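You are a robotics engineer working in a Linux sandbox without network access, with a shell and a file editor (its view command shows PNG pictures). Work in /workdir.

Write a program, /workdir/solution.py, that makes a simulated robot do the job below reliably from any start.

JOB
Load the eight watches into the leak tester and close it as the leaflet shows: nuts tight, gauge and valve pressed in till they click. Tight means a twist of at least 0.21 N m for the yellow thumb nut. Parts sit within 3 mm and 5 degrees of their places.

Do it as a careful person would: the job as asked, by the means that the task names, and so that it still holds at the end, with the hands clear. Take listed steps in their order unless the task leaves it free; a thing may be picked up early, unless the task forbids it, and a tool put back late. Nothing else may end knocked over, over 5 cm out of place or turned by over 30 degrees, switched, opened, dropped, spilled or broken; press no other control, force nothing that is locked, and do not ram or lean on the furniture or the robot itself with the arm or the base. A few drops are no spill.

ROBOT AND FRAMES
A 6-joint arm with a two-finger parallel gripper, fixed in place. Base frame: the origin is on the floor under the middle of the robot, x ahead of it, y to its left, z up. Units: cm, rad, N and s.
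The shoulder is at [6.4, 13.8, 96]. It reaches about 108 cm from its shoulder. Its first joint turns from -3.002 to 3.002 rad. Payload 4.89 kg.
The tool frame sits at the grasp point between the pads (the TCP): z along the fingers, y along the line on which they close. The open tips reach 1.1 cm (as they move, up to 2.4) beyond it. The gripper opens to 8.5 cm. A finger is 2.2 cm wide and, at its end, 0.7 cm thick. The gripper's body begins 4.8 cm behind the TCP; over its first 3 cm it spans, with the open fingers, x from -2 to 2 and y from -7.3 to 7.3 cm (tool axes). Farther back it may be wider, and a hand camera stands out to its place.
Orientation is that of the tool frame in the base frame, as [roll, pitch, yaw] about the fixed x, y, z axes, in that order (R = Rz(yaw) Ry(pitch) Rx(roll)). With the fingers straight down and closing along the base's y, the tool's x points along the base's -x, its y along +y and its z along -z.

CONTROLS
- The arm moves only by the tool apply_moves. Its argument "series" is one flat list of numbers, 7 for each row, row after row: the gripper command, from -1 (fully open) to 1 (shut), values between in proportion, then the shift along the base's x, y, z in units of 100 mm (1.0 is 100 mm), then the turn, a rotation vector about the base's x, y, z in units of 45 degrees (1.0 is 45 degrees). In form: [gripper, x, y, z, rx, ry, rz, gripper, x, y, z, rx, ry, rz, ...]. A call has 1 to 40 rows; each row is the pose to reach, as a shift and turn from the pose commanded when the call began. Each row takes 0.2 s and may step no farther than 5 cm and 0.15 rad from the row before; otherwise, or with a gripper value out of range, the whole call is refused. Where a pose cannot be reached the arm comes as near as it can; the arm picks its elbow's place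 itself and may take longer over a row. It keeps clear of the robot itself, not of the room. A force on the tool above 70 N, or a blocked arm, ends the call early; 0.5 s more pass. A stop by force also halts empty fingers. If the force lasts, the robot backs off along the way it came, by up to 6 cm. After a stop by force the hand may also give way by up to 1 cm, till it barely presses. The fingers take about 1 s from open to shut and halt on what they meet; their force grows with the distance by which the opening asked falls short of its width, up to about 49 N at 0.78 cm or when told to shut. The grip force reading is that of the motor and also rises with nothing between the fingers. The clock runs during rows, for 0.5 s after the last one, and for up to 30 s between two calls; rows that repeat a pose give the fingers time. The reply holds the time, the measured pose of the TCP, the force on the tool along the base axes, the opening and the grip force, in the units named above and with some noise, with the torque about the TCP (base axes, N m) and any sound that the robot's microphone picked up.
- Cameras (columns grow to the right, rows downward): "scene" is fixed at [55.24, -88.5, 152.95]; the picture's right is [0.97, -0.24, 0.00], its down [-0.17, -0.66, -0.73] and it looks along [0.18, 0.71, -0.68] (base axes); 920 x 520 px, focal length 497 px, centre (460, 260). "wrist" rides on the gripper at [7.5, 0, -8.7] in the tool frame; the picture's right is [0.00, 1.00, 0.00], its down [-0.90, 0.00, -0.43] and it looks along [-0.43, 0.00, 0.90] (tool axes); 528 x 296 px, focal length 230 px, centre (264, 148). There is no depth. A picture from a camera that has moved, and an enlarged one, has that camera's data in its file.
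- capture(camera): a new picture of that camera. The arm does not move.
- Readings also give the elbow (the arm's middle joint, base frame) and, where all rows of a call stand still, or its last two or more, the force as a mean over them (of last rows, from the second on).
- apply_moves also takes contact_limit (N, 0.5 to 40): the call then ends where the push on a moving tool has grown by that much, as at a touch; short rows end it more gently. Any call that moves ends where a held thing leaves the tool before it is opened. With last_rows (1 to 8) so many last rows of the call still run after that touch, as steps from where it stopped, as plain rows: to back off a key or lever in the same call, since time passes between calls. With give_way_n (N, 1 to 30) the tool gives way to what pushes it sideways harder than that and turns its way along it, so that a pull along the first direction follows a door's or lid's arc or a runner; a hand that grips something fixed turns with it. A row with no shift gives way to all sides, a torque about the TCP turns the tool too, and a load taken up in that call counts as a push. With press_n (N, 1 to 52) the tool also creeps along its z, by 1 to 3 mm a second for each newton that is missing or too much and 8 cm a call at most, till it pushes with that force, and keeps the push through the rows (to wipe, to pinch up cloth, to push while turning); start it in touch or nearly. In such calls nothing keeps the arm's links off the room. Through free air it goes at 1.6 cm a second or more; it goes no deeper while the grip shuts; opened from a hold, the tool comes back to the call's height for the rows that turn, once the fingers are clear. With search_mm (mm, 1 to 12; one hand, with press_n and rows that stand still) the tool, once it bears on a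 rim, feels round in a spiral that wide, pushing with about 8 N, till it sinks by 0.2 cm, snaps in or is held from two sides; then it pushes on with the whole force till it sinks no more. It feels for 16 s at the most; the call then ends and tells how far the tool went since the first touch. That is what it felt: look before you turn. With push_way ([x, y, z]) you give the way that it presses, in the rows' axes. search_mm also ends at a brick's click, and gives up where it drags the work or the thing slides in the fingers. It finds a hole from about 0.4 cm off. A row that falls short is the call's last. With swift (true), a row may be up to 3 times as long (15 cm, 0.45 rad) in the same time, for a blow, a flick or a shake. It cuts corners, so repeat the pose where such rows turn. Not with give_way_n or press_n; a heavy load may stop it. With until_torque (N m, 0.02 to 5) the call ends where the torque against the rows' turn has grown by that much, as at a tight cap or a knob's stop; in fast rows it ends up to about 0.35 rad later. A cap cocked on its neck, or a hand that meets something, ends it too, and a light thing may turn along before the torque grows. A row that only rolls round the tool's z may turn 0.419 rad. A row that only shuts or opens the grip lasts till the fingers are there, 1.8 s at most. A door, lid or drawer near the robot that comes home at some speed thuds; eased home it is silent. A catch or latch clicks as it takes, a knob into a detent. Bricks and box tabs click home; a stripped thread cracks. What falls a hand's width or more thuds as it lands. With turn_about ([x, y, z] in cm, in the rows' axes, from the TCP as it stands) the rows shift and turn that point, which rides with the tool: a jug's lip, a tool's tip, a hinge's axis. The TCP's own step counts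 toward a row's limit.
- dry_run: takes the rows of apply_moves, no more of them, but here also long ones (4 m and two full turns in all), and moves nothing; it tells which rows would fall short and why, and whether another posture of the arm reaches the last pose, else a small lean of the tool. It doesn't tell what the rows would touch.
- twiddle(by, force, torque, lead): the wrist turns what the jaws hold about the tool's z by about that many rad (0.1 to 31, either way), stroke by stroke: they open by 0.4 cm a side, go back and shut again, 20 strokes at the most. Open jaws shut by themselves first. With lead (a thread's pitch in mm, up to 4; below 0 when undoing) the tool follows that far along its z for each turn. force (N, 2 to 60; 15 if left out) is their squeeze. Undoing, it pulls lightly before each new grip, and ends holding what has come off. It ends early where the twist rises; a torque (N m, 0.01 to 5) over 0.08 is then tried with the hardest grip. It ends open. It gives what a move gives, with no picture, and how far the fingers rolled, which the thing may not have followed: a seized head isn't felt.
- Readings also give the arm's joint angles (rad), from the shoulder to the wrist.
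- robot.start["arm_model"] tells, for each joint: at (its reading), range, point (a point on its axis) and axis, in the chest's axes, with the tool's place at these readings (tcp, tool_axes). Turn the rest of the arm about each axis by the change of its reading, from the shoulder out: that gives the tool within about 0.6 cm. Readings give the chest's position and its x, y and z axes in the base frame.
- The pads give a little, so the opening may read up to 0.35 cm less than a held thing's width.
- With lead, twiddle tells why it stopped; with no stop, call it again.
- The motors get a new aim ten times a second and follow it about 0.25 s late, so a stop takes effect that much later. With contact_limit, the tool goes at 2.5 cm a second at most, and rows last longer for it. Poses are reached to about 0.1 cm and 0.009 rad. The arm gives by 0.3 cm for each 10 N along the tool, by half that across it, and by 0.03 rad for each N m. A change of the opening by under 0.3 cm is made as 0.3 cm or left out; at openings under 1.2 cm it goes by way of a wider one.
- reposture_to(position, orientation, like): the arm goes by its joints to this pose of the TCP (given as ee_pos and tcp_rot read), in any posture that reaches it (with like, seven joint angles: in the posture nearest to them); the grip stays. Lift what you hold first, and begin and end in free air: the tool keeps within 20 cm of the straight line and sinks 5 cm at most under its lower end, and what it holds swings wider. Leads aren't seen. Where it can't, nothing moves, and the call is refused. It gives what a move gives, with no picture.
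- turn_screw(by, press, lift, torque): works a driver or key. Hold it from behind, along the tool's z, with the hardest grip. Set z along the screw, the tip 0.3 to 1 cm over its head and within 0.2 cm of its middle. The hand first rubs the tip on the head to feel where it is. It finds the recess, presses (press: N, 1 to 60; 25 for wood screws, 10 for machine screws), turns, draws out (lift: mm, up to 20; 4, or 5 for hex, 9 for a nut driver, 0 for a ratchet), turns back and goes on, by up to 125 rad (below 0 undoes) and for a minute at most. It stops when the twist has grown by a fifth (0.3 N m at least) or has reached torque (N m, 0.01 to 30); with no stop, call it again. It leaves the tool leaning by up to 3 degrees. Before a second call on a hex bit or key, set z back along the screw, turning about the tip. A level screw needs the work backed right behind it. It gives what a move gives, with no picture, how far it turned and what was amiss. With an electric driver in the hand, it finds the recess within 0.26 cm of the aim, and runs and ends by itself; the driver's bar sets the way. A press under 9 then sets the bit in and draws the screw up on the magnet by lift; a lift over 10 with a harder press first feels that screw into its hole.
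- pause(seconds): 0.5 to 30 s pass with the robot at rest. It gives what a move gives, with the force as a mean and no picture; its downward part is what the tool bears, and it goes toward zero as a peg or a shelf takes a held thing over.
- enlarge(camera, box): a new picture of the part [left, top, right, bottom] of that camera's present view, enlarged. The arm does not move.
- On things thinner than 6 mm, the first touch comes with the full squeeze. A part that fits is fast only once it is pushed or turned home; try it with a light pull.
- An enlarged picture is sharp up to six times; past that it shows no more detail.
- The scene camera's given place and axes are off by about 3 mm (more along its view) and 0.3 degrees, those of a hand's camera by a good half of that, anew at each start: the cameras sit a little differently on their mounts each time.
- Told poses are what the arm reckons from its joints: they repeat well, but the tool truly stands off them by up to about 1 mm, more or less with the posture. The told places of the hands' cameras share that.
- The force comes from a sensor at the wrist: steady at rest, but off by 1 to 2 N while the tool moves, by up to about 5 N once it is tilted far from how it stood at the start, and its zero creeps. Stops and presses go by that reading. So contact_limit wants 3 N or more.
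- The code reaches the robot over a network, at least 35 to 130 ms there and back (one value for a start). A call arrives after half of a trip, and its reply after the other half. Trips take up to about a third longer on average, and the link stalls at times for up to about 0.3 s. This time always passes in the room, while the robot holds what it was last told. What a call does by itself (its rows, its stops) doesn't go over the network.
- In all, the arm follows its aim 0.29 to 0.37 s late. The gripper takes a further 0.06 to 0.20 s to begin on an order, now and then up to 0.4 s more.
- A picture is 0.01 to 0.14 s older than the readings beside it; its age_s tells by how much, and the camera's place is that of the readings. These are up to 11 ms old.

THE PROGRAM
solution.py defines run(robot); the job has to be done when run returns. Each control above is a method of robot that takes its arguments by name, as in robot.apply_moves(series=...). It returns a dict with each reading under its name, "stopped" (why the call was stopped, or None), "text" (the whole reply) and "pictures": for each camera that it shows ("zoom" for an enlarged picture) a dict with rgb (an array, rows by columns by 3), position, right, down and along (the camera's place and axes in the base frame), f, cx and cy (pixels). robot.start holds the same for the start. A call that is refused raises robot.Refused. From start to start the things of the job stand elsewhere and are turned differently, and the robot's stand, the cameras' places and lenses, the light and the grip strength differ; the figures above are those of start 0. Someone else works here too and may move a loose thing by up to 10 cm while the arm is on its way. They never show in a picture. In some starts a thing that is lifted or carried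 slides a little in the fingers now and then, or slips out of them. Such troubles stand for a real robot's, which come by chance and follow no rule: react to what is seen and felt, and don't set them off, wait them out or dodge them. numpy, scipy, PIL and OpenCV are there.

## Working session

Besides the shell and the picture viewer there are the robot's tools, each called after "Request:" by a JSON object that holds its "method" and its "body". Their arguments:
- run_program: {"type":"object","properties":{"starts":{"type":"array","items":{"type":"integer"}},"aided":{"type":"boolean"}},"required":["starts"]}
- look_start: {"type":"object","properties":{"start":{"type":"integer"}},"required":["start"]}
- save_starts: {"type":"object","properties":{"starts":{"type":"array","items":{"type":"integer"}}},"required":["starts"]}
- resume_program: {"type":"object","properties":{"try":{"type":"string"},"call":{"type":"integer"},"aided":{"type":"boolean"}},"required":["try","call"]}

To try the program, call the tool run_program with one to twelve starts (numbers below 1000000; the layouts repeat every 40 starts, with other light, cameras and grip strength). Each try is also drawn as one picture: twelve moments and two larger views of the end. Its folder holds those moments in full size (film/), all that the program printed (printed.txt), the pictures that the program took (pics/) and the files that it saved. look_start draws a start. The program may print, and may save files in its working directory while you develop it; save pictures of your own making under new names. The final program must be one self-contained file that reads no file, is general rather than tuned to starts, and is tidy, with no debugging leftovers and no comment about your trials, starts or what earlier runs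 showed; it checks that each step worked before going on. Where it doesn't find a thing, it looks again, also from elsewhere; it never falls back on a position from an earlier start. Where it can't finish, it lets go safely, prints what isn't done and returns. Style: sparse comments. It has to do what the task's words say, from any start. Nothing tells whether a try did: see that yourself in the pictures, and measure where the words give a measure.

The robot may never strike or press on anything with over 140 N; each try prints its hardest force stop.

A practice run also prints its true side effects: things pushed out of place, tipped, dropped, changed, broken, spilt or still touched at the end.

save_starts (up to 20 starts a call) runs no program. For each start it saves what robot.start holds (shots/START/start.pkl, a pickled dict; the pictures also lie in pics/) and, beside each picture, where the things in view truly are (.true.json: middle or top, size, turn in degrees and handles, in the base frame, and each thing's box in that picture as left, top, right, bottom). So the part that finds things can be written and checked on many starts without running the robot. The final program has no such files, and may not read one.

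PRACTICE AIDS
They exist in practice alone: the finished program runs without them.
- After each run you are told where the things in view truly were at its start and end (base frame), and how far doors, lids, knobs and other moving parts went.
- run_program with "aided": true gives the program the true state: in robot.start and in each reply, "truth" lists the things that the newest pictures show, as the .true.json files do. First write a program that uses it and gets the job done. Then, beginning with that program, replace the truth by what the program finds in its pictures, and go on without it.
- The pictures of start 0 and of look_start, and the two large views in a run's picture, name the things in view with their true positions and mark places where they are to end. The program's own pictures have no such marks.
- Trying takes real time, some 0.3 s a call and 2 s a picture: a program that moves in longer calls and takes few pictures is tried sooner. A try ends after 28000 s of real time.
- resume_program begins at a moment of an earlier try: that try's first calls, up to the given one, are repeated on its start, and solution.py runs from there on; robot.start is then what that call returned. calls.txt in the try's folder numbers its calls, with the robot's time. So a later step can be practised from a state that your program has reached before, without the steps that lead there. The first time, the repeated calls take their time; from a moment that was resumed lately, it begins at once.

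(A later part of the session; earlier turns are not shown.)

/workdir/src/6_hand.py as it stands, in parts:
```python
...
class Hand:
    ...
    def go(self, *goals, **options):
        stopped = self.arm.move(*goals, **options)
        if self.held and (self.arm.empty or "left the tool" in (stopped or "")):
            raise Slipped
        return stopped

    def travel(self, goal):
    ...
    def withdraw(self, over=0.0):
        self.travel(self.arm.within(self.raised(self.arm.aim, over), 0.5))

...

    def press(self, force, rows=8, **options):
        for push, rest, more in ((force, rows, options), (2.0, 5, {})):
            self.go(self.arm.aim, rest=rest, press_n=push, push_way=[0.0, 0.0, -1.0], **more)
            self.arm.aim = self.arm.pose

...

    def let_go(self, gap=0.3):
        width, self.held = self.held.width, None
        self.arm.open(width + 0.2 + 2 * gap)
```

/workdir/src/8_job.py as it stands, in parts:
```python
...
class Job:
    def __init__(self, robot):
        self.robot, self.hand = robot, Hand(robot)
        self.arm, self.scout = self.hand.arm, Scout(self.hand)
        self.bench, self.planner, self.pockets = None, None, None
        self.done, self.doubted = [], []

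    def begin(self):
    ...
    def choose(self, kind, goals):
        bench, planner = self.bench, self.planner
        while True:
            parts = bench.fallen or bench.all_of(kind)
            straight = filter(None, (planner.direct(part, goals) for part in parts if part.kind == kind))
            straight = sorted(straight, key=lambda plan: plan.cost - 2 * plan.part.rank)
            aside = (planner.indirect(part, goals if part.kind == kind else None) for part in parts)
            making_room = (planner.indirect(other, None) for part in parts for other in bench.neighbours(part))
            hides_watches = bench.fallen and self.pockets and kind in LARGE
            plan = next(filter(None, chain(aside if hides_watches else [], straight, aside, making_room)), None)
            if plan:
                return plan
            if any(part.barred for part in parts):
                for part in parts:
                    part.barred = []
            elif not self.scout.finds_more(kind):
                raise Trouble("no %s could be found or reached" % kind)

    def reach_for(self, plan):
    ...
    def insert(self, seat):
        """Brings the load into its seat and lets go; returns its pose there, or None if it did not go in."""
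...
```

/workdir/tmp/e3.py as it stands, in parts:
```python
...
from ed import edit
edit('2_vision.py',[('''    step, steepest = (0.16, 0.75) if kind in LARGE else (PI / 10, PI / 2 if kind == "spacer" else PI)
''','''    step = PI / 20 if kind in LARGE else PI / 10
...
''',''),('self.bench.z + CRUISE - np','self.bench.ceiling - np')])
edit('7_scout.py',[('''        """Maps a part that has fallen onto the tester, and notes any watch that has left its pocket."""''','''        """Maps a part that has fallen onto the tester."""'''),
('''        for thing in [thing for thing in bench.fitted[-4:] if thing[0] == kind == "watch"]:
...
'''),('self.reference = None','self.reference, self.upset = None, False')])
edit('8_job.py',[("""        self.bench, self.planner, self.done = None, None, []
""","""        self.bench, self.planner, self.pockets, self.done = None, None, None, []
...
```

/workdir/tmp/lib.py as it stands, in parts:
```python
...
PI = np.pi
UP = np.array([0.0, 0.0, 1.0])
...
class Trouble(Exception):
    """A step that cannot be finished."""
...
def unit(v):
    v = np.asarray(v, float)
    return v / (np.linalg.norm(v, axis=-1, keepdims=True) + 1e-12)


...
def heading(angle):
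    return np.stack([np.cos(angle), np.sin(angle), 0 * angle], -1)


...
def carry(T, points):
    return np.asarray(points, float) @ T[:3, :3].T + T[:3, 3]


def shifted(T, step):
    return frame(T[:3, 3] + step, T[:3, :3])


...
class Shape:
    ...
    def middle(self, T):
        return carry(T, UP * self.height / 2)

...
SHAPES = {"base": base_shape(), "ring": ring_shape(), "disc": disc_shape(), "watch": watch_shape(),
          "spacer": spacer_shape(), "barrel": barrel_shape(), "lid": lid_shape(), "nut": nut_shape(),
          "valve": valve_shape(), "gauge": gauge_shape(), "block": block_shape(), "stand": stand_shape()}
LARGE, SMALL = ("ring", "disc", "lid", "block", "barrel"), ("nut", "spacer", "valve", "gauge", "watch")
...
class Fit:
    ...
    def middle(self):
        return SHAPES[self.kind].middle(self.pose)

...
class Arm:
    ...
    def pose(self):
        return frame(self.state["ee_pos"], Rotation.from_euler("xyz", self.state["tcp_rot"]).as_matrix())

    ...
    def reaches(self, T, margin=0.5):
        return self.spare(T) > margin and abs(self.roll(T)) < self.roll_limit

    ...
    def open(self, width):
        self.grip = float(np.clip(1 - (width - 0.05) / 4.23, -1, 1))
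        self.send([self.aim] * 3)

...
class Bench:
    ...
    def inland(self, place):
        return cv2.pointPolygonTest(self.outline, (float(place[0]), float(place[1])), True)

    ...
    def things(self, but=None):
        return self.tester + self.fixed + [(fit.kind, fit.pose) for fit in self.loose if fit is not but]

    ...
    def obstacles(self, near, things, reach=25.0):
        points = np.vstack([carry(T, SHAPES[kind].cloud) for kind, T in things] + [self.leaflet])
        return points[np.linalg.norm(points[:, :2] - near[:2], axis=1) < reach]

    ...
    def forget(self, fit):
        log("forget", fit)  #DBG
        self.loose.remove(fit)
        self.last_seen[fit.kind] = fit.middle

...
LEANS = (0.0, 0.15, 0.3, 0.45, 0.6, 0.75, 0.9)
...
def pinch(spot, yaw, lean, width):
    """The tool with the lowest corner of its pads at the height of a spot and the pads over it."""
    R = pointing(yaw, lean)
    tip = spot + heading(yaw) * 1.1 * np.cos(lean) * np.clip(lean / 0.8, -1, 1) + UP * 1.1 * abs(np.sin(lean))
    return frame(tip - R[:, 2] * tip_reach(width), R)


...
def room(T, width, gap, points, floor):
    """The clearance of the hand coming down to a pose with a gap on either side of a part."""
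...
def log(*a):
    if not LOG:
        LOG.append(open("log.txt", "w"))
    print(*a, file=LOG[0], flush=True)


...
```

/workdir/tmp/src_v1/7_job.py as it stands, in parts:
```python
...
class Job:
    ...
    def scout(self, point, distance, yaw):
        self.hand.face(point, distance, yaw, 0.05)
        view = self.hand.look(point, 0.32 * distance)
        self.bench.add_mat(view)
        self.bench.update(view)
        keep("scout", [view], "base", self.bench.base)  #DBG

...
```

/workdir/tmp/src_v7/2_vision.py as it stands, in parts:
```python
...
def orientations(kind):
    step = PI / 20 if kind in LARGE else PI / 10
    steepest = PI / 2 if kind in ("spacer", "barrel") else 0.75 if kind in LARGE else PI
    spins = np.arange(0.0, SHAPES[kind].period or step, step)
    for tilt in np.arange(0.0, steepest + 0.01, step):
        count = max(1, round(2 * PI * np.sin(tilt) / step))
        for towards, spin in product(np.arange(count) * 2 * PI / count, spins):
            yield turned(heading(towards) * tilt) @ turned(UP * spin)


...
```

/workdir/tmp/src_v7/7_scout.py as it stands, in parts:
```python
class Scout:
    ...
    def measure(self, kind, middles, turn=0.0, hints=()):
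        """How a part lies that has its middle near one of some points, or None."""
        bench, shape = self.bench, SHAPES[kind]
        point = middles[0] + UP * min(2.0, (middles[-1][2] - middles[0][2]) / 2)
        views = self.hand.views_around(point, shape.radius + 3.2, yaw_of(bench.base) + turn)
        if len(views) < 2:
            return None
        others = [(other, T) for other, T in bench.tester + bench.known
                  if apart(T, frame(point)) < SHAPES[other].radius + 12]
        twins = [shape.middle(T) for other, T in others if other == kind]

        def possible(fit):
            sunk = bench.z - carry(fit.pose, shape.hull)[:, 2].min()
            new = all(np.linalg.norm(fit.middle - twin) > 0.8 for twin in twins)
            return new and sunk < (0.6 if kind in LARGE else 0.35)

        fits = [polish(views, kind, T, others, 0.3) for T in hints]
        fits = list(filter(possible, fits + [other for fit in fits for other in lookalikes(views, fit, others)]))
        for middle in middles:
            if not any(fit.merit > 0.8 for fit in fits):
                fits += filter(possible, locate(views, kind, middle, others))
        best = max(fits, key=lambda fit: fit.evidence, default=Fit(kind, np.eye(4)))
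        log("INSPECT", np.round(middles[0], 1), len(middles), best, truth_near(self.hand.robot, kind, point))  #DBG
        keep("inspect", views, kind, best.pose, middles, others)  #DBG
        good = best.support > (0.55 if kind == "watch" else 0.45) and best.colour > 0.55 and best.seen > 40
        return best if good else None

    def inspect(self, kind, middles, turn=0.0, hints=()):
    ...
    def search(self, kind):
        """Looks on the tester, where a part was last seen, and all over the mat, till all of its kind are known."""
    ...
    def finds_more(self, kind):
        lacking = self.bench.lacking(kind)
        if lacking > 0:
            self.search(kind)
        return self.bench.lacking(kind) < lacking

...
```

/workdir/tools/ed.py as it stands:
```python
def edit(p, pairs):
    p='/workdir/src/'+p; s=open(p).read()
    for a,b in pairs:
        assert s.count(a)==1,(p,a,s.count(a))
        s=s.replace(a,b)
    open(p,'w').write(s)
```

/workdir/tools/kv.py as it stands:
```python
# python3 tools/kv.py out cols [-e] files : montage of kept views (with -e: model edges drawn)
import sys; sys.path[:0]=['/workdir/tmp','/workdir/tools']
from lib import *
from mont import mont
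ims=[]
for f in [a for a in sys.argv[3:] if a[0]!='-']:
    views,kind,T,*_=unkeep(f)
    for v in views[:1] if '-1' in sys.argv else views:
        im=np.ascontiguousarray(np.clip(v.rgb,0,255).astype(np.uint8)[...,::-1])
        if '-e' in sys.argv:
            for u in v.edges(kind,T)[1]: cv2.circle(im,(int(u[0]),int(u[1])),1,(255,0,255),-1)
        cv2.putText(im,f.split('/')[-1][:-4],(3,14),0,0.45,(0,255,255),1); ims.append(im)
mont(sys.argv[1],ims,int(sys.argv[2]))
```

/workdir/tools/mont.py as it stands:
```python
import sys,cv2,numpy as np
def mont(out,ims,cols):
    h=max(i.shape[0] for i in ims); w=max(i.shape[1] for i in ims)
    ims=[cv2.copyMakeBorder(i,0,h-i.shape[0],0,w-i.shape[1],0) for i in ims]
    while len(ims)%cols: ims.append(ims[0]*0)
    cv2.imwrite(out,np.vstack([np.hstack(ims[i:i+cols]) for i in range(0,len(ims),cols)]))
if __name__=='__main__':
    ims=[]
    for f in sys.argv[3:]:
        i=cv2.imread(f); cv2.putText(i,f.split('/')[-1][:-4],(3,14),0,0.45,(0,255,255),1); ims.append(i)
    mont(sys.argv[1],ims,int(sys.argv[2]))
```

Request:
{"method": "run_program", "body": {"starts": [120,124,129,132,138]}}

```text
start 120: the program ran to its end; ended at 2620 s after 1206 calls; force stops 0; side effects: lk gauge on the floor; picture: runs/031_start120/film.png
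truly, at the start (base frame, cm): red sealing ring middle [96.0, 37.1, 75.5], turned -9.0 degrees; clear pressure barrel middle [94.7, 15.5, 77.5], turned 153.0 degrees; blue pressure lid middle [91.9, -37.6, 75.7], turned 172.0 degrees; carousel disc middle [73.4, 44.2, 74.8], turned -125.0 degrees; orange spacer middle [73.2, 15.7, 74.6], turned 2.0 degrees; sealed grey watch middle [84.3, -19.6, 74.5], turned 155.0 degrees; sealed grey watch middle [67.6, -18.9, 74.5], turned -157.0 degrees; sealed grey watch middle [66.9, -36.7, 74.5], turned -93.0 degrees; sealed grey watch middle [75.1, -26.3, 74.5], turned -25.0 degrees; carousel disc middle [72.8, 25.7, 74.8], turned 83.0 degrees; orange spacer middle [65.4, 14.0, 74.6], turned 60.0 degrees; sealed grey watch middle [75.5, -17.9, 74.5], turned -101.0 degrees; sealed grey watch middle [68.4, -46.1, 74.5], turned 172.0 degrees; sealed grey watch middle [68.1, -52.6, 74.5], turned 162.0 degrees; sealed grey watch middle [76.5, -40.8, 74.5], turned -72.0 degrees; yellow thumb nut middle [86.5, -58.1, 74.9], turned 74.0 degrees
truly, at the end (base frame, cm): red sealing ring middle [86.0, -3.6, 75.8], turned 22.0 degrees; clear pressure barrel middle [86.0, -3.5, 79.6], turned 121.0 degrees; blue pressure lid middle [85.2, -4.8, 84.3], turned 150.0 degrees; carousel disc middle [86.0, -3.5, 80.4], turned -178.0 degrees; sealed grey watch middle [82.1, -3.5, 77.7], turned 179.0 degrees; carousel disc middle [86.0, -3.5, 77.6], turned 89.0 degrees; sealed grey watch middle [85.8, 0.4, 80.5], turned 92.0 degrees; sealed grey watch middle [86.0, 0.4, 77.7], turned 90.0 degrees; yellow thumb nut middle [81.4, -11.5, 85.6], turned 102.0 degrees; yellow thumb nut middle [81.4, 4.5, 85.6], turned -76.0 degrees; yellow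 thumb nut middle [95.2, -3.5, 85.6], turned 179.0 degrees; pressure gauge middle [51.4, -7.4, 1.5], turned -125.0 degrees; red relief valve middle [76.2, -12.0, 77.9], turned 165.0 degrees
Stopped: no gauge could be found or reached. Not done: gauge.

start 124: the program ran to its end; ended at 1625 s after 874 calls; force stops 0; side effects: none; picture: runs/031_start124/film.png
truly, at the start (base frame, cm): red sealing ring middle [84.6, 39.5, 75.5], turned 24.0 degrees; clear pressure barrel middle [78.6, 19.5, 77.5], turned -1.0 degrees; blue pressure lid middle [82.8, -26.3, 75.7], turned -106.0 degrees; carousel disc middle [63.5, 40.4, 74.8], turned -92.0 degrees; orange spacer middle [61.8, 4.6, 74.6], turned -45.0 degrees; sealed grey watch middle [58.4, -39.4, 74.5], turned 113.0 degrees; sealed grey watch middle [70.8, -45.9, 74.5], turned 83.0 degrees; sealed grey watch middle [58.0, -29.9, 74.5], turned -96.0 degrees; sealed grey watch middle [67.5, -55.9, 74.5], turned 75.0 degrees; carousel disc middle [60.4, 17.9, 74.8], turned -132.0 degrees; orange spacer middle [55.2, 3.2, 74.6], turned -28.0 degrees; sealed grey watch middle [66.3, -19.0, 74.5], turned -104.0 degrees; sealed grey watch middle [87.1, -45.3, 74.5], turned -144.0 degrees; sealed grey watch middle [67.1, -30.2, 74.5], turned -86.0 degrees; sealed grey watch middle [67.4, -36.1, 74.5], turned -117.0 degrees; yellow thumb nut middle [57.4, -49.0, 74.9], turned -167.0 degrees
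truly, at the end (base frame, cm): red sealing ring middle [76.0, -3.6, 75.8], turned 68.0 degrees; clear pressure barrel middle [76.1, -3.5, 79.6], turned -11.0 degrees; blue pressure lid middle [77.5, -3.5, 84.3], turned -90.0 degrees; carousel disc middle [76.0, -3.6, 80.4], turned -91.0 degrees; carousel disc middle [76.0, -3.6, 77.6], turned 180.0 degrees; sealed grey watch middle [76.0, -7.4, 80.5], turned -92.0 degrees; sealed grey watch middle [76.1, -7.5, 77.7], turned -91.0 degrees; yellow thumb nut middle [71.4, 4.5, 85.6], turned -105.0 degrees; yellow thumb nut middle [71.4, -11.5, 85.6], turned -180.0 degrees; yellow thumb nut middle [85.2, -3.5, 85.6], turned 156.0 degrees; pressure gauge middle [76.0, -3.5, 86.9], turned 120.0 degrees; red relief valve middle [66.2, -12.0, 77.9], turned -9.0 degrees; fitting holder middle [57.5, -9.5, 74.9], turned -90.0 degrees; leaflet middle [108.1, 0.0, 87.3], turned -87.0 degrees

start 129: the program ran to its end; ended at 2530 s after 1047 calls; force stops 0; side effects: none; picture: runs/031_start129/film.png
truly, at the start (base frame, cm): red sealing ring middle [86.9, 23.3, 75.5], turned 17.0 degrees; clear pressure barrel middle [85.5, 4.2, 77.5], turned 87.0 degrees; blue pressure lid middle [86.0, -40.1, 75.7], turned 166.0 degrees; carousel disc middle [66.7, 22.4, 74.8], turned -36.0 degrees; orange spacer middle [67.1, -11.8, 74.6], turned -64.0 degrees; sealed grey watch middle [65.5, -33.8, 74.5], turned -107.0 degrees; sealed grey watch middle [62.5, -40.8, 74.5], turned -132.0 degrees; sealed grey watch middle [79.7, -56.1, 74.5], turned -105.0 degrees; sealed grey watch middle [87.3, -57.9, 74.5], turned -177.0 degrees; carousel disc middle [68.3, 2.0, 74.8], turned -91.0 degrees; orange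 spacer middle [60.6, -14.0, 74.6], turned 36.0 degrees; sealed grey watch middle [67.4, -20.7, 74.5], turned 1.0 degrees; sealed grey watch middle [69.7, -44.0, 74.5], turned -73.0 degrees; sealed grey watch middle [64.6, -72.8, 74.5], turned -121.0 degrees; sealed grey watch middle [69.6, -59.8, 74.5], turned -73.0 degrees; yellow thumb nut middle [61.5, -58.5, 74.9], turned 91.0 degrees
truly, at the end (base frame, cm): clear pressure barrel middle [80.9, -18.5, 79.6], turned 75.0 degrees; blue pressure lid middle [78.1, -30.5, 80.5], turned 150.0 degrees; carousel disc middle [81.0, -18.6, 80.4], turned 0.0 degrees; orange spacer middle [81.0, -18.5, 81.8], turned -99.0 degrees; sealed grey watch middle [84.9, -18.6, 80.5], turned 0.0 degrees; sealed grey watch middle [81.1, -14.7, 80.5], turned 91.0 degrees; sealed grey watch middle [77.1, -18.6, 80.5], turned -180.0 degrees; sealed grey watch middle [81.1, -22.5, 80.5], turned -89.0 degrees; yellow thumb nut middle [61.5, -58.5, 74.9], turned 91.0 degrees; yellow thumb nut middle [85.2, -66.9, 74.9], turned -106.0 degrees; yellow thumb nut middle [70.7, -53.5, 74.9], turned 98.0 degrees; pressure gauge middle [61.2, -46.1, 75.8], turned -163.0 degrees; red relief valve middle [57.0, -23.1, 74.9], turned -125.0 degrees; seal rest middle [86.9, 23.3, 74.6], turned 17.0 degrees
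Stopped: no lid could be found or reached. Not done: lid, nuts, valve, gauge.

start 132: the program ran to its end; ended at 2063 s after 1060 calls; force stops 0; side effects: none; picture: runs/031_start132/film.png
truly, at the start (base frame, cm): red sealing ring middle [88.7, 38.4, 75.5], turned -1.0 degrees; clear pressure barrel middle [91.2, 18.6, 77.5], turned -73.0 degrees; blue pressure lid middle [88.5, -33.8, 75.7], turned 19.0 degrees; carousel disc middle [65.1, 48.7, 74.8], turned 77.0 degrees; orange spacer middle [65.5, 30.8, 74.6], turned -30.0 degrees; sealed grey watch middle [61.9, -20.3, 74.5], turned -98.0 degrees; sealed grey watch middle [60.7, -27.8, 74.5], turned -109.0 degrees; sealed grey watch middle [61.5, -35.9, 74.5], turned -102.0 degrees; sealed grey watch middle [64.4, -46.3, 74.5], turned 130.0 degrees; carousel disc middle [72.0, 19.8, 74.8], turned -180.0 degrees; orange spacer middle [61.3, 2.2, 74.6], turned -53.0 degrees; sealed grey watch middle [69.2, -18.5, 74.5], turned -94.0 degrees; sealed grey watch middle [70.1, -25.5, 74.5], turned -81.0 degrees; sealed grey watch middle [68.3, -34.1, 74.5], turned -84.0 degrees; sealed grey watch middle [72.0, -41.3, 74.5], turned -120.0 degrees; yellow thumb nut middle [67.0, -60.3, 74.9], turned 172.0 degrees
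truly, at the end (base frame, cm): red sealing ring middle [81.1, -3.6, 75.8], turned -31.0 degrees; clear pressure barrel middle [81.1, -3.5, 79.6], turned 108.0 degrees; blue pressure lid middle [80.3, -2.2, 84.3], turned 30.0 degrees; carousel disc middle [81.1, -3.5, 77.6], turned 90.0 degrees; sealed grey watch middle [77.2, -3.5, 77.7], turned 180.0 degrees; sealed grey watch middle [77.2, -3.5, 80.5], turned -180.0 degrees; sealed grey watch middle [81.1, -7.4, 80.5], turned -90.0 degrees; carousel disc middle [81.1, -3.4, 80.4], turned -180.0 degrees; sealed grey watch middle [81.1, -7.3, 77.7], turned -90.0 degrees; yellow thumb nut middle [90.2, -3.5, 85.6], turned -128.0 degrees; yellow thumb nut middle [76.4, -11.5, 85.6], turned -154.0 degrees; yellow thumb nut middle [76.4, 4.5, 85.6], turned -156.0 degrees; pressure gauge middle [81.0, -3.5, 86.9], turned 174.0 degrees; red relief valve middle [71.2, -12.0, 77.9], turned -118.0 degrees; fitting holder middle [62.5, -9.5, 74.9], turned -90.0 degrees; leaflet middle [112.8, 0.3, 87.3], turned -92.0 degrees

start 138: the program ran to its end; ended at 947 s after 465 calls; force stops 0; side effects: none; picture: runs/031_start138/film.png
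truly, at the start (base frame, cm): red sealing ring middle [83.1, 30.0, 75.5], turned -29.0 degrees; clear pressure barrel middle [86.7, 7.1, 77.5], turned -95.0 degrees; blue pressure lid middle [83.2, -47.1, 75.7], turned 3.0 degrees; carousel disc middle [62.7, 27.1, 74.8], turned -90.0 degrees; orange spacer middle [60.5, -8.3, 74.6], turned 68.0 degrees; sealed grey watch middle [55.9, -33.3, 74.5], turned 148.0 degrees; sealed grey watch middle [78.9, -70.7, 74.5], turned 128.0 degrees; sealed grey watch middle [58.9, -58.0, 74.5], turned -86.0 degrees; sealed grey watch middle [57.2, -50.5, 74.5], turned -98.0 degrees; carousel disc middle [58.9, 11.1, 74.8], turned -166.0 degrees; orange spacer middle [71.1, -29.3, 74.6], turned -173.0 degrees; sealed grey watch middle [83.9, -30.3, 74.5], turned 159.0 degrees; sealed grey watch middle [76.1, -31.6, 74.5], turned 10.0 degrees; sealed grey watch middle [68.4, -44.0, 74.5], turned -71.0 degrees; sealed grey watch middle [67.5, -53.2, 74.5], turned -82.0 degrees; yellow thumb nut middle [55.6, -69.1, 74.9], turned -38.0 degrees
truly, at the end (base frame, cm): red sealing ring middle [76.0, -13.5, 75.8], turned -73.0 degrees; clear pressure barrel middle [86.7, 7.1, 77.5], turned -95.0 degrees; blue pressure lid middle [83.2, -47.1, 75.7], turned 3.0 degrees; carousel disc middle [76.0, -13.5, 80.4], turned -88.0 degrees; sealed grey watch middle [69.3, -20.0, 76.4], turned 138.0 degrees; sealed grey watch middle [78.9, -70.7, 74.5], turned 128.0 degrees; sealed grey watch middle [72.1, -13.6, 77.8], turned 180.0 degrees; sealed grey watch middle [57.2, -50.5, 74.5], turned -98.0 degrees; carousel disc middle [76.0, -13.5, 77.6], turned 180.0 degrees; orange spacer middle [71.1, -29.3, 74.6], turned -173.0 degrees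; sealed grey watch middle [79.9, -13.7, 80.7], turned -2.0 degrees; sealed grey watch middle [76.0, -17.4, 77.8], turned -90.0 degrees; yellow thumb nut middle [55.6, -69.1, 74.9], turned -38.0 degrees; yellow thumb nut middle [65.4, -29.4, 74.9], turned -162.0 degrees; yellow thumb nut middle [76.8, -60.3, 74.9], turned 166.0 degrees; pressure gauge middle [63.4, -37.1, 75.8], turned 23.0 degrees
Stopped: no watch could be found or reached. Not done: upper watches, upper spacer, barrel, lid, nuts, valve, gauge.
```

```bash
cd /workdir; for s in 120 124 129 132 138; do echo $s $(grep -c TESTRELAY runs/031_start$s/log.txt) relays, drops: $(grep TESTDROP runs/031_start$s/log.txt | cut -d' ' -f2); done; grep -v '^  move' runs/031_start129/log.txt | grep -A14 'TESTDROP lid' | cut -c1-170; echo; grep -v '^  move' runs/031_start138/log.txt | tail -32 | cut -c1-190
```

```text
120 5 relays, drops: disc disc watch watch gauge
124 5 relays, drops: watch disc barrel nut valve gauge
129 5 relays, drops: disc lid
132 5 relays, drops: ring disc barrel watch nut nut gauge
138 3 relays, drops: disc disc watch watch
TESTDROP lid
SLIPPED lid [80.80 -25.41 86.75 y4.3 t0.2] 911.0 4.64 0.0 
SEARCH lid 1
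changes [[81.1, -18.5, 77.0], [80.0, -31.0, 77.0], [76.8, -14.7, 77.0], [82.7, -19.7, 77.0], [79.2, -17.2, 77.0]]
INSPECT [ 80.8 -25.4  83.2] 2 lid[80.25 -23.56 80.55 y87.0 t17.2] s0.14 c0.51 n494 TRUTH []
INSPECT [ 81.  -18.2  84.4] 2 lid[79.82 -23.36 83.66 y85.0 t39.4] s0.17 c0.27 n606 TRUTH []
INSPECT [ 80.  -31.1  76.6] 3 lid[78.58 -28.23 79.12 y104.9 t42.6] s0.20 c0.86 n627 TRUTH []
INSPECT [ 77.3 -15.   81.9] 2 lid[76.82 -19.19 77.48 y119.1 t17.2] s0.12 c0.04 n345 TRUTH []
INSPECT [ 79.7 -30.2  77.7] 3 lid[79.22 -27.16 78.59 y98.5 t39.6] s0.19 c0.79 n627 TRUTH []
INSPECT [ 80.8 -25.4  83.3] 2 lid[80.37 -23.74 81.60 y83.5 t26.4] s0.13 c0.49 n504 TRUTH []
INSPECT [ 79.8 -28.4  77.6] 3 lid[78.35 -26.81 77.03 y102.6 t20.3] s0.17 c0.88 n590 TRUTH []
INSPECT [106.7  43.4  76. ] 1 lid[111.35 39.56 77.06 y22.0 t32.2] s0.13 c0.00 n575 TRUTH []
changes [[81.1, -18.5, 77.0], [80.0, -31.2, 77.0], [76.8, -14.7, 77.0], [70.8, -27.1, 77.0], [79.3, -17.2, 77.0]]
INSPECT [ 80.8 -25.4  83.2] 2 lid[79.00 -23.65 81.44 y96.5 t17.7] s0.12 c0.36 n544 TRUTH []
INSPECT [ 81.  -18.3  84.5] 2 lid[80.96 -18.59 81.96 y1.9 t2.6] s0.22 c0.09 n550 TRUTH []

TESTDROP watch
SLIPPED watch [69.84 -20.17 89.08 y166.9 t32.4] 910.1 5.48 0.0 heard: thud
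SEARCH watch 1
changes [[69.6, -19.9, 77.0]]
INSPECT [ 69.5 -20.   76.4] 5 watch[69.37 -20.01 75.86 y137.8 t7.2] s0.93 c0.96 n254 TRUTH []
Traceback (most recent call last):
  File "solution.py", line 2257, in run
    step()
    ~~~~^^
  File "solution.py", line 2186, in load_watches
    self.fill(self.pockets)
    ~~~~~~~~~^^^^^^^^^^^^^^
  File "solution.py", line 2021, in fill
    self.restore_watches()
    ~~~~~~~~~~~~~~~~~~~~^^
  File "solution.py", line 2054, in restore_watches
    self.fill(self.pockets)
    ~~~~~~~~~^^^^^^^^^^^^^^
  File "solution.py", line 2021, in fill
    self.restore_watches()
    ~~~~~~~~~~~~~~~~~~~~^^
  File "solution.py", line 2054, in restore_watches
    self.fill(self.pockets)
    ~~~~~~~~~^^^^^^^^^^^^^^
  File "solution.py", line 2024, in fill
    plan = self.choose(seat.kind, seat.vacant(bench))
  File "solution.py", line 2412, in test_choose
    return _choose(self, kind, goals)
  File "solution.py", line 1917, in choose
    raise Trouble("no %s could be found or reached" % kind)
<run_path>.Trouble: no watch could be found or reached
```

```bash
cd /workdir && python3 - <<'E'
from PIL import Image
ims=[Image.open('runs/031_start%d/film.png'%s) for s in (129,138)]
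out=Image.new('RGB',(1280,760))
for i,im in enumerate(ims): out.paste(im.crop((0,620,1280,1000)),(0,380*i))
out.save('tmp/a.png')
E
```

```text
(no output)
```

View /workdir/tmp/a.png

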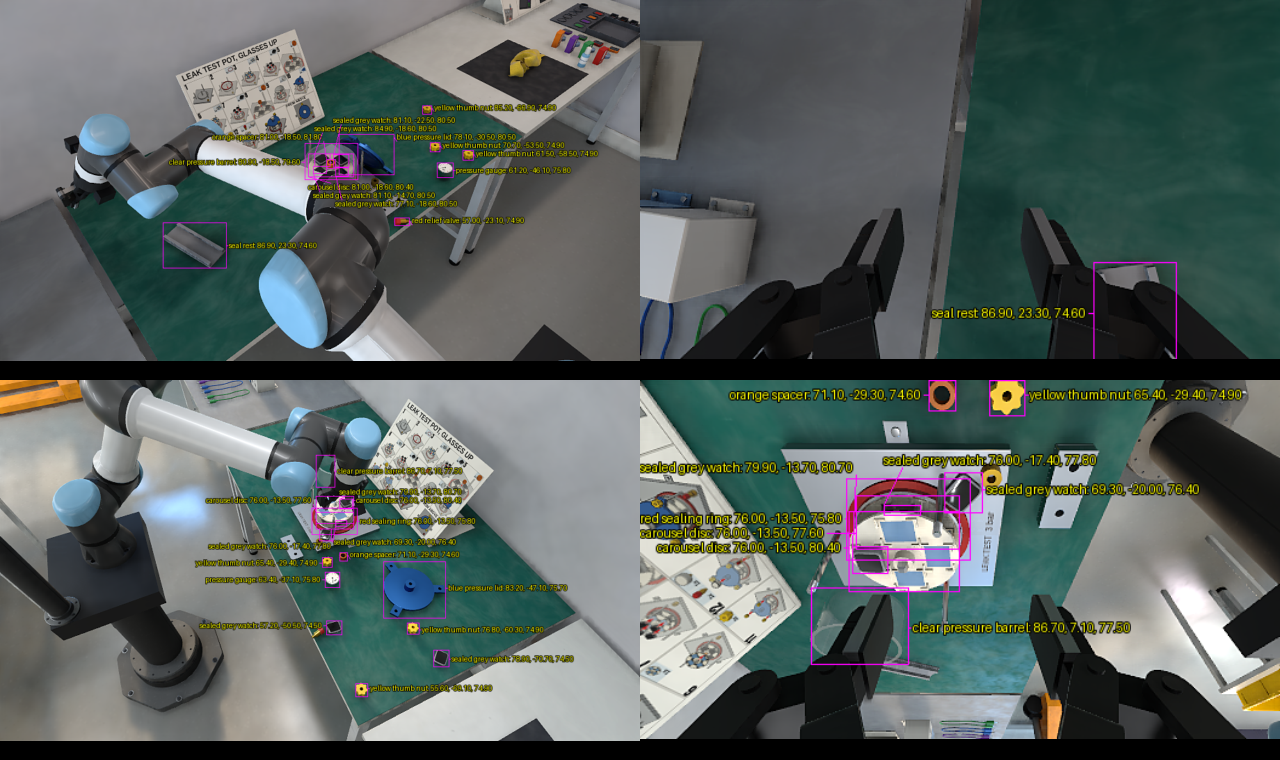

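```bash
cd /workdir && cat tmp/t3.py; ls runs/031_start129/*inspect_lid* | head -8; grep -n "SLIPPED lid" -B3 runs/031_start129/log.txt | cut -c1-150; python3 tools/kv.py tmp/a.png 3 $(ls runs/031_start129/*inspect_lid* | sed -n '1p;3p')
```

```text
import sys,glob,time; sys.path[:0]=['/workdir/tmp','/workdir/tools']
from lib import *
for f in sys.argv[1:]:
    views,kind,T,mids,others=unkeep(f); t=time.time(); fits=[]
    for m in mids:
        if not any(x.merit>0.8 for x in fits): fits+=locate(views,kind,m,others)
    print(f,'was',judge(views,kind,T,others),'\n     ',max(fits,key=lambda x:x.evidence),round(time.time()-t,1))
runs/031_start129/k133_inspect_lid.pkl
runs/031_start129/k134_inspect_lid.pkl
runs/031_start129/k135_inspect_lid.pkl
runs/031_start129/k136_inspect_lid.pkl
runs/031_start129/k138_inspect_lid.pkl
runs/031_start129/k139_inspect_lid.pkl
runs/031_start129/k142_inspect_lid.pkl
runs/031_start129/k155_inspect_lid.pkl
591-  move 18 {} [ 80.79 -25.44  90.61] [80.81, -25.4, 90.57] [0.3, -0.1, -4.9] 3.0 None 
592-  move 5 {} [ 80.79 -25.44  90.61] [80.81, -25.42, 90.64] [0.5, 0.1, -0.3] 4.64 None 
593-TESTDROP lid
594:SLIPPED lid [80.80 -25.41 86.75 y4.3 t0.2] 911.0 4.64 0.0 
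```

View /workdir/tmp/a.png

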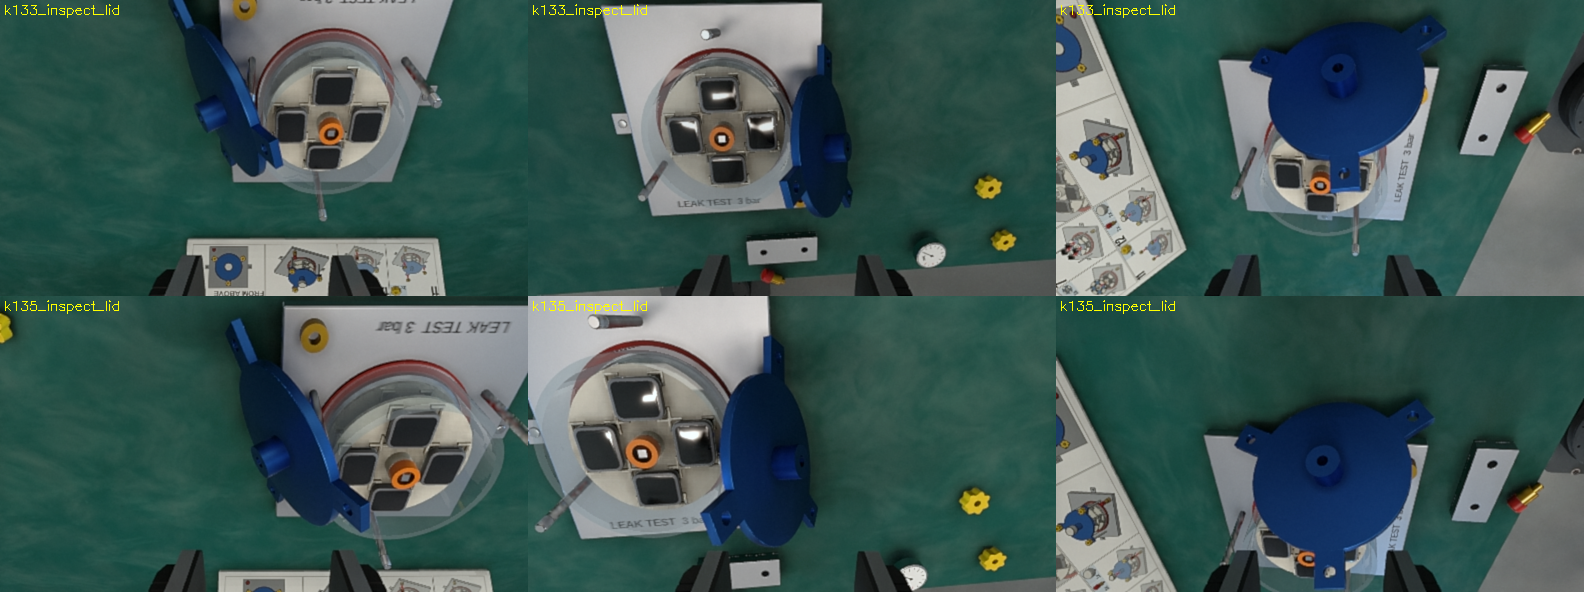

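```bash
cd /workdir && python3 - <<'E'
import sys
sys.path.insert(0,'/workdir/tools')
from ed import edit
edit('2_vision.py',[("""0.75 if kind in LARGE else PI
""","""1.3 if kind in LARGE else PI
""")])
E
python3 build.py lib; python3 tmp/t3.py $(ls runs/031_start129/*inspect_lid* | head -7) 2>&1 | cut -c1-150
```

```text
runs/031_start129/k133_inspect_lid.pkl was lid[80.25 -23.56 80.55 y87.0 t17.2] s0.14 c0.51 n494 
      lid[82.79 -22.31 81.67 y89.0 t70.5] s0.20 c0.27 n279 32.3
runs/031_start129/k134_inspect_lid.pkl was lid[79.82 -23.36 83.66 y85.0 t39.4] s0.17 c0.27 n606 
      lid[80.48 -16.11 81.73 y145.9 t74.1] s0.17 c1.00 n379 31.3
runs/031_start129/k135_inspect_lid.pkl was lid[78.58 -28.23 79.12 y104.9 t42.6] s0.20 c0.86 n627 
      lid[78.91 -28.59 80.25 y100.1 t61.7] s0.73 c1.00 n621 45.6
runs/031_start129/k136_inspect_lid.pkl was lid[76.82 -19.19 77.48 y119.1 t17.2] s0.12 c0.04 n345 
      lid[79.62 -16.91 83.55 y83.1 t81.0] s0.21 c1.00 n329 26.6
runs/031_start129/k138_inspect_lid.pkl was lid[79.22 -27.16 78.59 y98.5 t39.6] s0.20 c0.79 n627 
      lid[78.93 -28.59 80.25 y100.2 t61.7] s0.73 c1.00 n621 36.6
runs/031_start129/k139_inspect_lid.pkl was lid[80.37 -23.74 81.60 y83.5 t26.4] s0.13 c0.49 n504 
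      lid[82.64 -22.88 82.25 y99.6 t72.7] s0.19 c0.36 n298 29.1
runs/031_start129/k142_inspect_lid.pkl was lid[78.35 -26.81 77.03 y102.6 t20.3] s0.17 c0.88 n590 
      lid[78.91 -28.59 80.30 y100.1 t61.8] s0.72 c1.00 n616 43.2
```

```bash
cd /workdir && python3 tmp/t3.py $(ls runs/031_start1{20,24,32,38}/*inspect_{disc,ring}* 2>/dev/null | head -12) 2>&1 | cut -c1-150
```

```text
runs/031_start120/k028_inspect_disc.pkl was disc[86.00 -3.49 76.68 y-0.8 t0.2] s0.89 c1.00 n563 
      disc[86.00 -3.49 76.68 y-0.8 t0.2] s0.89 c1.00 n563 11.0
runs/031_start120/k067_inspect_disc.pkl was disc[85.94 -3.42 79.44 y0.1 t0.1] s0.92 c1.00 n577 
      disc[85.94 -3.42 79.44 y0.1 t0.1] s0.92 c1.00 n577 11.0
runs/031_start124/k074_inspect_disc.pkl was disc[75.38 -2.96 80.88 y-6.4 t38.0] s0.20 c0.84 n561 
      disc[76.14 -3.63 76.34 y-0.3 t10.1] s0.54 c1.00 n72 22.1
runs/031_start124/k075_inspect_disc.pkl was disc[81.05 6.34 76.42 y22.1 t21.9] s0.98 c1.00 n580 
      disc[81.05 6.34 76.42 y22.1 t21.9] s0.98 c1.00 n580 11.4
runs/031_start132/k017_inspect_ring.pkl was ring[87.09 22.86 79.07 y5.1 t42.1] s0.91 c1.00 n596 
      ring[87.09 22.86 79.07 y5.1 t42.1] s0.92 c1.00 n596 3.8
runs/031_start138/k037_inspect_disc.pkl was disc[76.05 -13.45 75.94 y-3.0 t5.4] s0.41 c1.00 n112 
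      disc[76.10 -8.37 75.01 y-7.1 t83.9] s0.19 c0.80 n160 20.5
runs/031_start138/k038_inspect_disc.pkl was disc[68.09 -12.31 76.49 y4.4 t12.9] s0.97 c1.00 n596 
      disc[68.09 -12.31 76.49 y4.4 t12.9] s0.97 c1.00 n596 11.4
runs/031_start138/k085_inspect_disc.pkl was disc[76.03 -13.57 79.60 y-1.6 t0.1] s0.94 c1.00 n576 
      disc[76.03 -13.57 79.60 y-1.6 t0.1] s0.94 c1.00 n576 11.6
```

```bash
cd /workdir && python3 - <<'E'
import sys
sys.path.insert(0,'/workdir/tools')
from ed import edit
s=open('src/6_hand.py').read()
a=s.index("    def press(self"); b=s.index("    def let_go")
s=s[:a]+'''    def press(self, force, rows=8, stroke=0 * UP, **options):
        """Pushes straight down, draws the hand through a stroke, then eases off."""
        arm, down = self.arm, [0.0, 0.0, -1.0]
        self.go(*[arm.aim] * rows, shifted(arm.aim, stroke), pace=0.4, rest=0, press_n=force, push_way=down, **options)
        arm.aim = arm.pose
        self.go(arm.aim, rest=5, press_n=2.0, push_way=down)
        arm.aim = arm.pose

    def push_at(self, poses, clearance, force=0.0, stroke=0 * UP):
        """Touches or presses with the shut fingers at the first of some poses that has room; False if none has."""
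        arm, bench = self.arm, self.bench
        points = bench.obstacles(poses[0][:3, 3], bench.things())
        for T in poses:
            over, way = shifted(T, UP * 2.8), [shifted(T, share * stroke) for share in (0.0, 0.3, 0.6, 1.0)]
            if arm.reaches(over) and all(arm.reaches(S, 1.0) and room(S, 0, 0, points, bench.z) > clearance for S in way):
                arm.open(0.0)
                self.travel(over)
                if self.go(T, pace=0.4, contact_limit=10.0, rest=0) and force:
                    self.press(force, 15, stroke)
                self.go(shifted(over, arm.pose[:3, 3] * [1, 1, 0] - T[:3, 3] * [1, 1, 0]))
                self.withdraw()
                arm.open(5.0)
                return True
        return False

'''+s[b:]
open('src/6_hand.py','w').write(s)
edit('7_scout.py',[("""        good = best.support > (0.55 if kind == "watch" else 0.45) and best.colour > 0.55 and best.seen > 40
        return best if good else None
""","""        good = best.support > (0.55 if kind == "watch" else 0.45) and best.colour > 0.55
        return best if good and best.seen > (150 if kind in LARGE else 40) else None
""")])
edit('8_job.py',[("""            elif not self.scout.finds_more(kind):
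                raise Trouble("no %s could be found or reached" % kind)
""","""            elif not self.scout.finds_more(kind) and not any(map(self.drag, parts)):
                raise Trouble("no %s could be found or reached" % kind)

    def drag(self, part):
        \"\"\"Draws a small part that no grip can take out of its corner, with the shut fingers on its top.\"\"\"
        bench, shape = self.bench, SHAPES[part.kind]
        if part.kind in LARGE or part not in bench.sure or self.drags >= 8:
            return False
        heights, points = carry(part.pose, shape.cloud)[:, 2], bench.obstacles(part.middle, bench.things(part))
        beside = points[(points[:, 2] > heights.min() + 0.4) & (points[:, 2] < heights.max()), :2] - part.middle[:2]

        def hindrance(stroke):
            gaps = np.linalg.norm(beside - np.linspace(stroke[:2] / 4, stroke[:2], 4)[:, None], axis=2)
            return np.maximum(shape.radius + 0.3 - gaps, 0).sum() + 0.01 * stroke @ unit(part.middle - self.arm.hip)

        strokes = [s for s in 4.0 * heading(np.arange(16) * PI / 8) if bench.inland(part.middle + s) > 4.0]
        top = np.append(part.middle[:2], heights.max() - 0.5)
        poses = [pinch(top, k * PI / 6, lean, 0.0) for lean in LEANS for k in range(12)]
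        bench.forget(part)
        for stroke in sorted(strokes, key=hindrance)[self.drags % 3:]:
            log("DRAG", part, stroke)  #DBG
            if self.hand.push_at(poses, 0.3, 8.0, stroke):
                self.drags += 1
                self.scout.search(part.kind)
                return True
        bench.loose.append(part)
        return False
"""),
("        self.done, self.doubted = [], []\n","        self.done, self.doubted, self.drags = [], [], 0\n")])
E
python3 build.py lib; grep -n -A1 "TESTDROP" runs/031_start138/log.txt | tail -5 | cut -c1-150; grep -v '^  move' runs/031_start138/log.txt | sed -n '/upper watches/,$p' | grep -v '^close\|^grip\|^in hand\|^crown\|^$' | head -24 | cut -c1-170; ls runs/031_start138/c*.pkl runs/031_start129/c*.pkl | tr '\n' ' '; ls runs/031_start138/*top* runs/031_start129/*top_lid* | tr '\n' ' '; grep -n " 91[01]\.[0-9]" runs/031_start129/calls.txt runs/031_start138/calls.txt | cut -c1-150
```

```text
418:TESTDROP watch
419-SLIPPED watch [81.30 -13.74 88.17 y-1.5 t32.4] 667.7 5.48 0.0 
--
511:TESTDROP watch
512-SLIPPED watch [69.84 -20.17 89.08 y166.9 t32.4] 910.1 5.48 0.0 heard: thud
===== upper watches call 342 time 624.1 cpu 51
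plan watch[55.84 -32.81 73.97 y136.0 t0.0] s0.77 c1.00 n100 final tool [55.84 -32.81 76.44 y136.0 t180.0] cost 0.42 0.8 goal [72.14 -13.48 79.99 y178.3 t0.1]
forget watch[55.84 -32.81 73.97 y136.0 t0.0] s0.77 c1.00 n100
DOUBT watch[55.84 -32.81 73.97 y136.0 t0.0] s0.77 c1.00 n100
plan watch[76.14 -31.66 73.96 y9.6 t0.1] s0.76 c1.00 n100 final tool [76.14 -31.66 76.43 y-170.4 t179.9] cost 0.59 0.8 goal [79.94 -13.70 80.00 y-1.7 t0.1]
TESTDROP watch
SLIPPED watch [81.30 -13.74 88.17 y-1.5 t32.4] 667.7 5.48 0.0 
SEARCH watch 1
changes [[84.9, -13.0, 77.0], [78.1, -15.4, 77.0], [67.4, -7.0, 77.0], [73.2, -26.4, 77.0], [75.3, -22.5, 77.0], [71.9, -7.9, 77.0]]
INSPECT [ 84.9 -13.   77. ] 6 watch[83.77 -13.22 77.63 y-162.2 t78.7] s0.56 c0.77 n178 TRUTH []
plan watch[83.77 -13.22 77.63 y-162.2 t78.7] s0.56 c0.77 n178 RELAY tool [85.60 -12.67 79.35 y16.9 t157.1] cost 4.82 0.25 goal [70.00 6.00 73.98 y-133.2 t0.0]
lowered [-0.08 0.08 -0.06 y-0.0 t0.2] [1.2, 0.8, 0.3]
SEARCH watch 1
changes [[75.9, -14.1, 77.0], [78.3, -15.2, 77.0], [85.7, -19.5, 77.0], [75.3, -22.5, 77.0]]
INSPECT [ 75.9 -13.8  82. ] 1 watch[75.85 -14.34 81.54 y-177.0 t179.3] s0.40 c0.89 n140 TRUTH []
INSPECT [ 78.1 -14.9  81.1] 1 watch[79.21 -13.30 80.39 y92.9 t177.5] s0.41 c1.00 n64 TRUTH []
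INSPECT [ 85.8 -19.6  76.4] 1 watch[86.66 -17.74 76.77 y179.9 t129.6] s0.29 c1.00 n144 TRUTH []
plan watch[69.76 5.67 73.97 y45.8 t0.0] s0.83 c1.00 n100 final tool [69.77 5.67 76.44 y-134.2 t180.0] cost 0.45 0.8 goal [79.94 -13.70 80.00 y-1.7 t0.1]
lowered [-0.01 -0.05 0.13 y0.2 t0.0] [0.8, 0.3, 2.2]
placed watch[79.84 -13.77 80.18 y-1.7 t5.7] s0.99 c1.00 n100 [-0.09 -0.07 0.18 y-0.0 t5.6]
plan watch[57.64 -38.95 73.97 y132.6 t0.0] s0.84 c1.00 n100 final tool [57.64 -38.95 76.44 y132.6 t180.0] cost 1.75 0.25 goal [72.14 -13.48 79.99 y178.3 t0.1]
TESTDROP watch
SLIPPED watch [69.84 -20.17 89.08 y166.9 t32.4] 910.1 5.48 0.0 heard: thud
SEARCH watch 1
runs/031_start129/c031.pkl runs/031_start129/c068.pkl runs/031_start129/c110.pkl runs/031_start129/c187.pkl runs/031_start129/c205.pkl runs/031_start129/c309.pkl runs/031_start129/c438.pkl runs/031_start129/c456.pkl runs/031_start129/c493.pkl runs/031_start138/c031.pkl runs/031_start138/c117.pkl runs/031_start138/c190.pkl runs/031_start138/c278.pkl runs/031_start138/c296.pkl runs/031_start138/c342.pkl runs/031_start129/k132_top_lid.pkl runs/031_start129/k156_top_lid.pkl runs/031_start129/k178_top_lid.pkl runs/031_start129/k206_top_lid.pkl runs/031_start129/k226_top_lid.pkl runs/031_start129/k244_top_lid.pkl runs/031_start138/k036_top_disc.pkl runs/031_start138/k052_top_watch.pkl runs/031_start138/k079_top_disc.pkl runs/031_start138/k084_top_disc.pkl runs/031_start138/k093_top_watch.pkl runs/031_start138/k100_top_watch.pkl runs/031_start138/k113_top_watch.pkl runs/031_start129/calls.txt:531:531 911.0 s apply_moves
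runs/031_start138/calls.txt:453:453 910.1 s apply_moves
```

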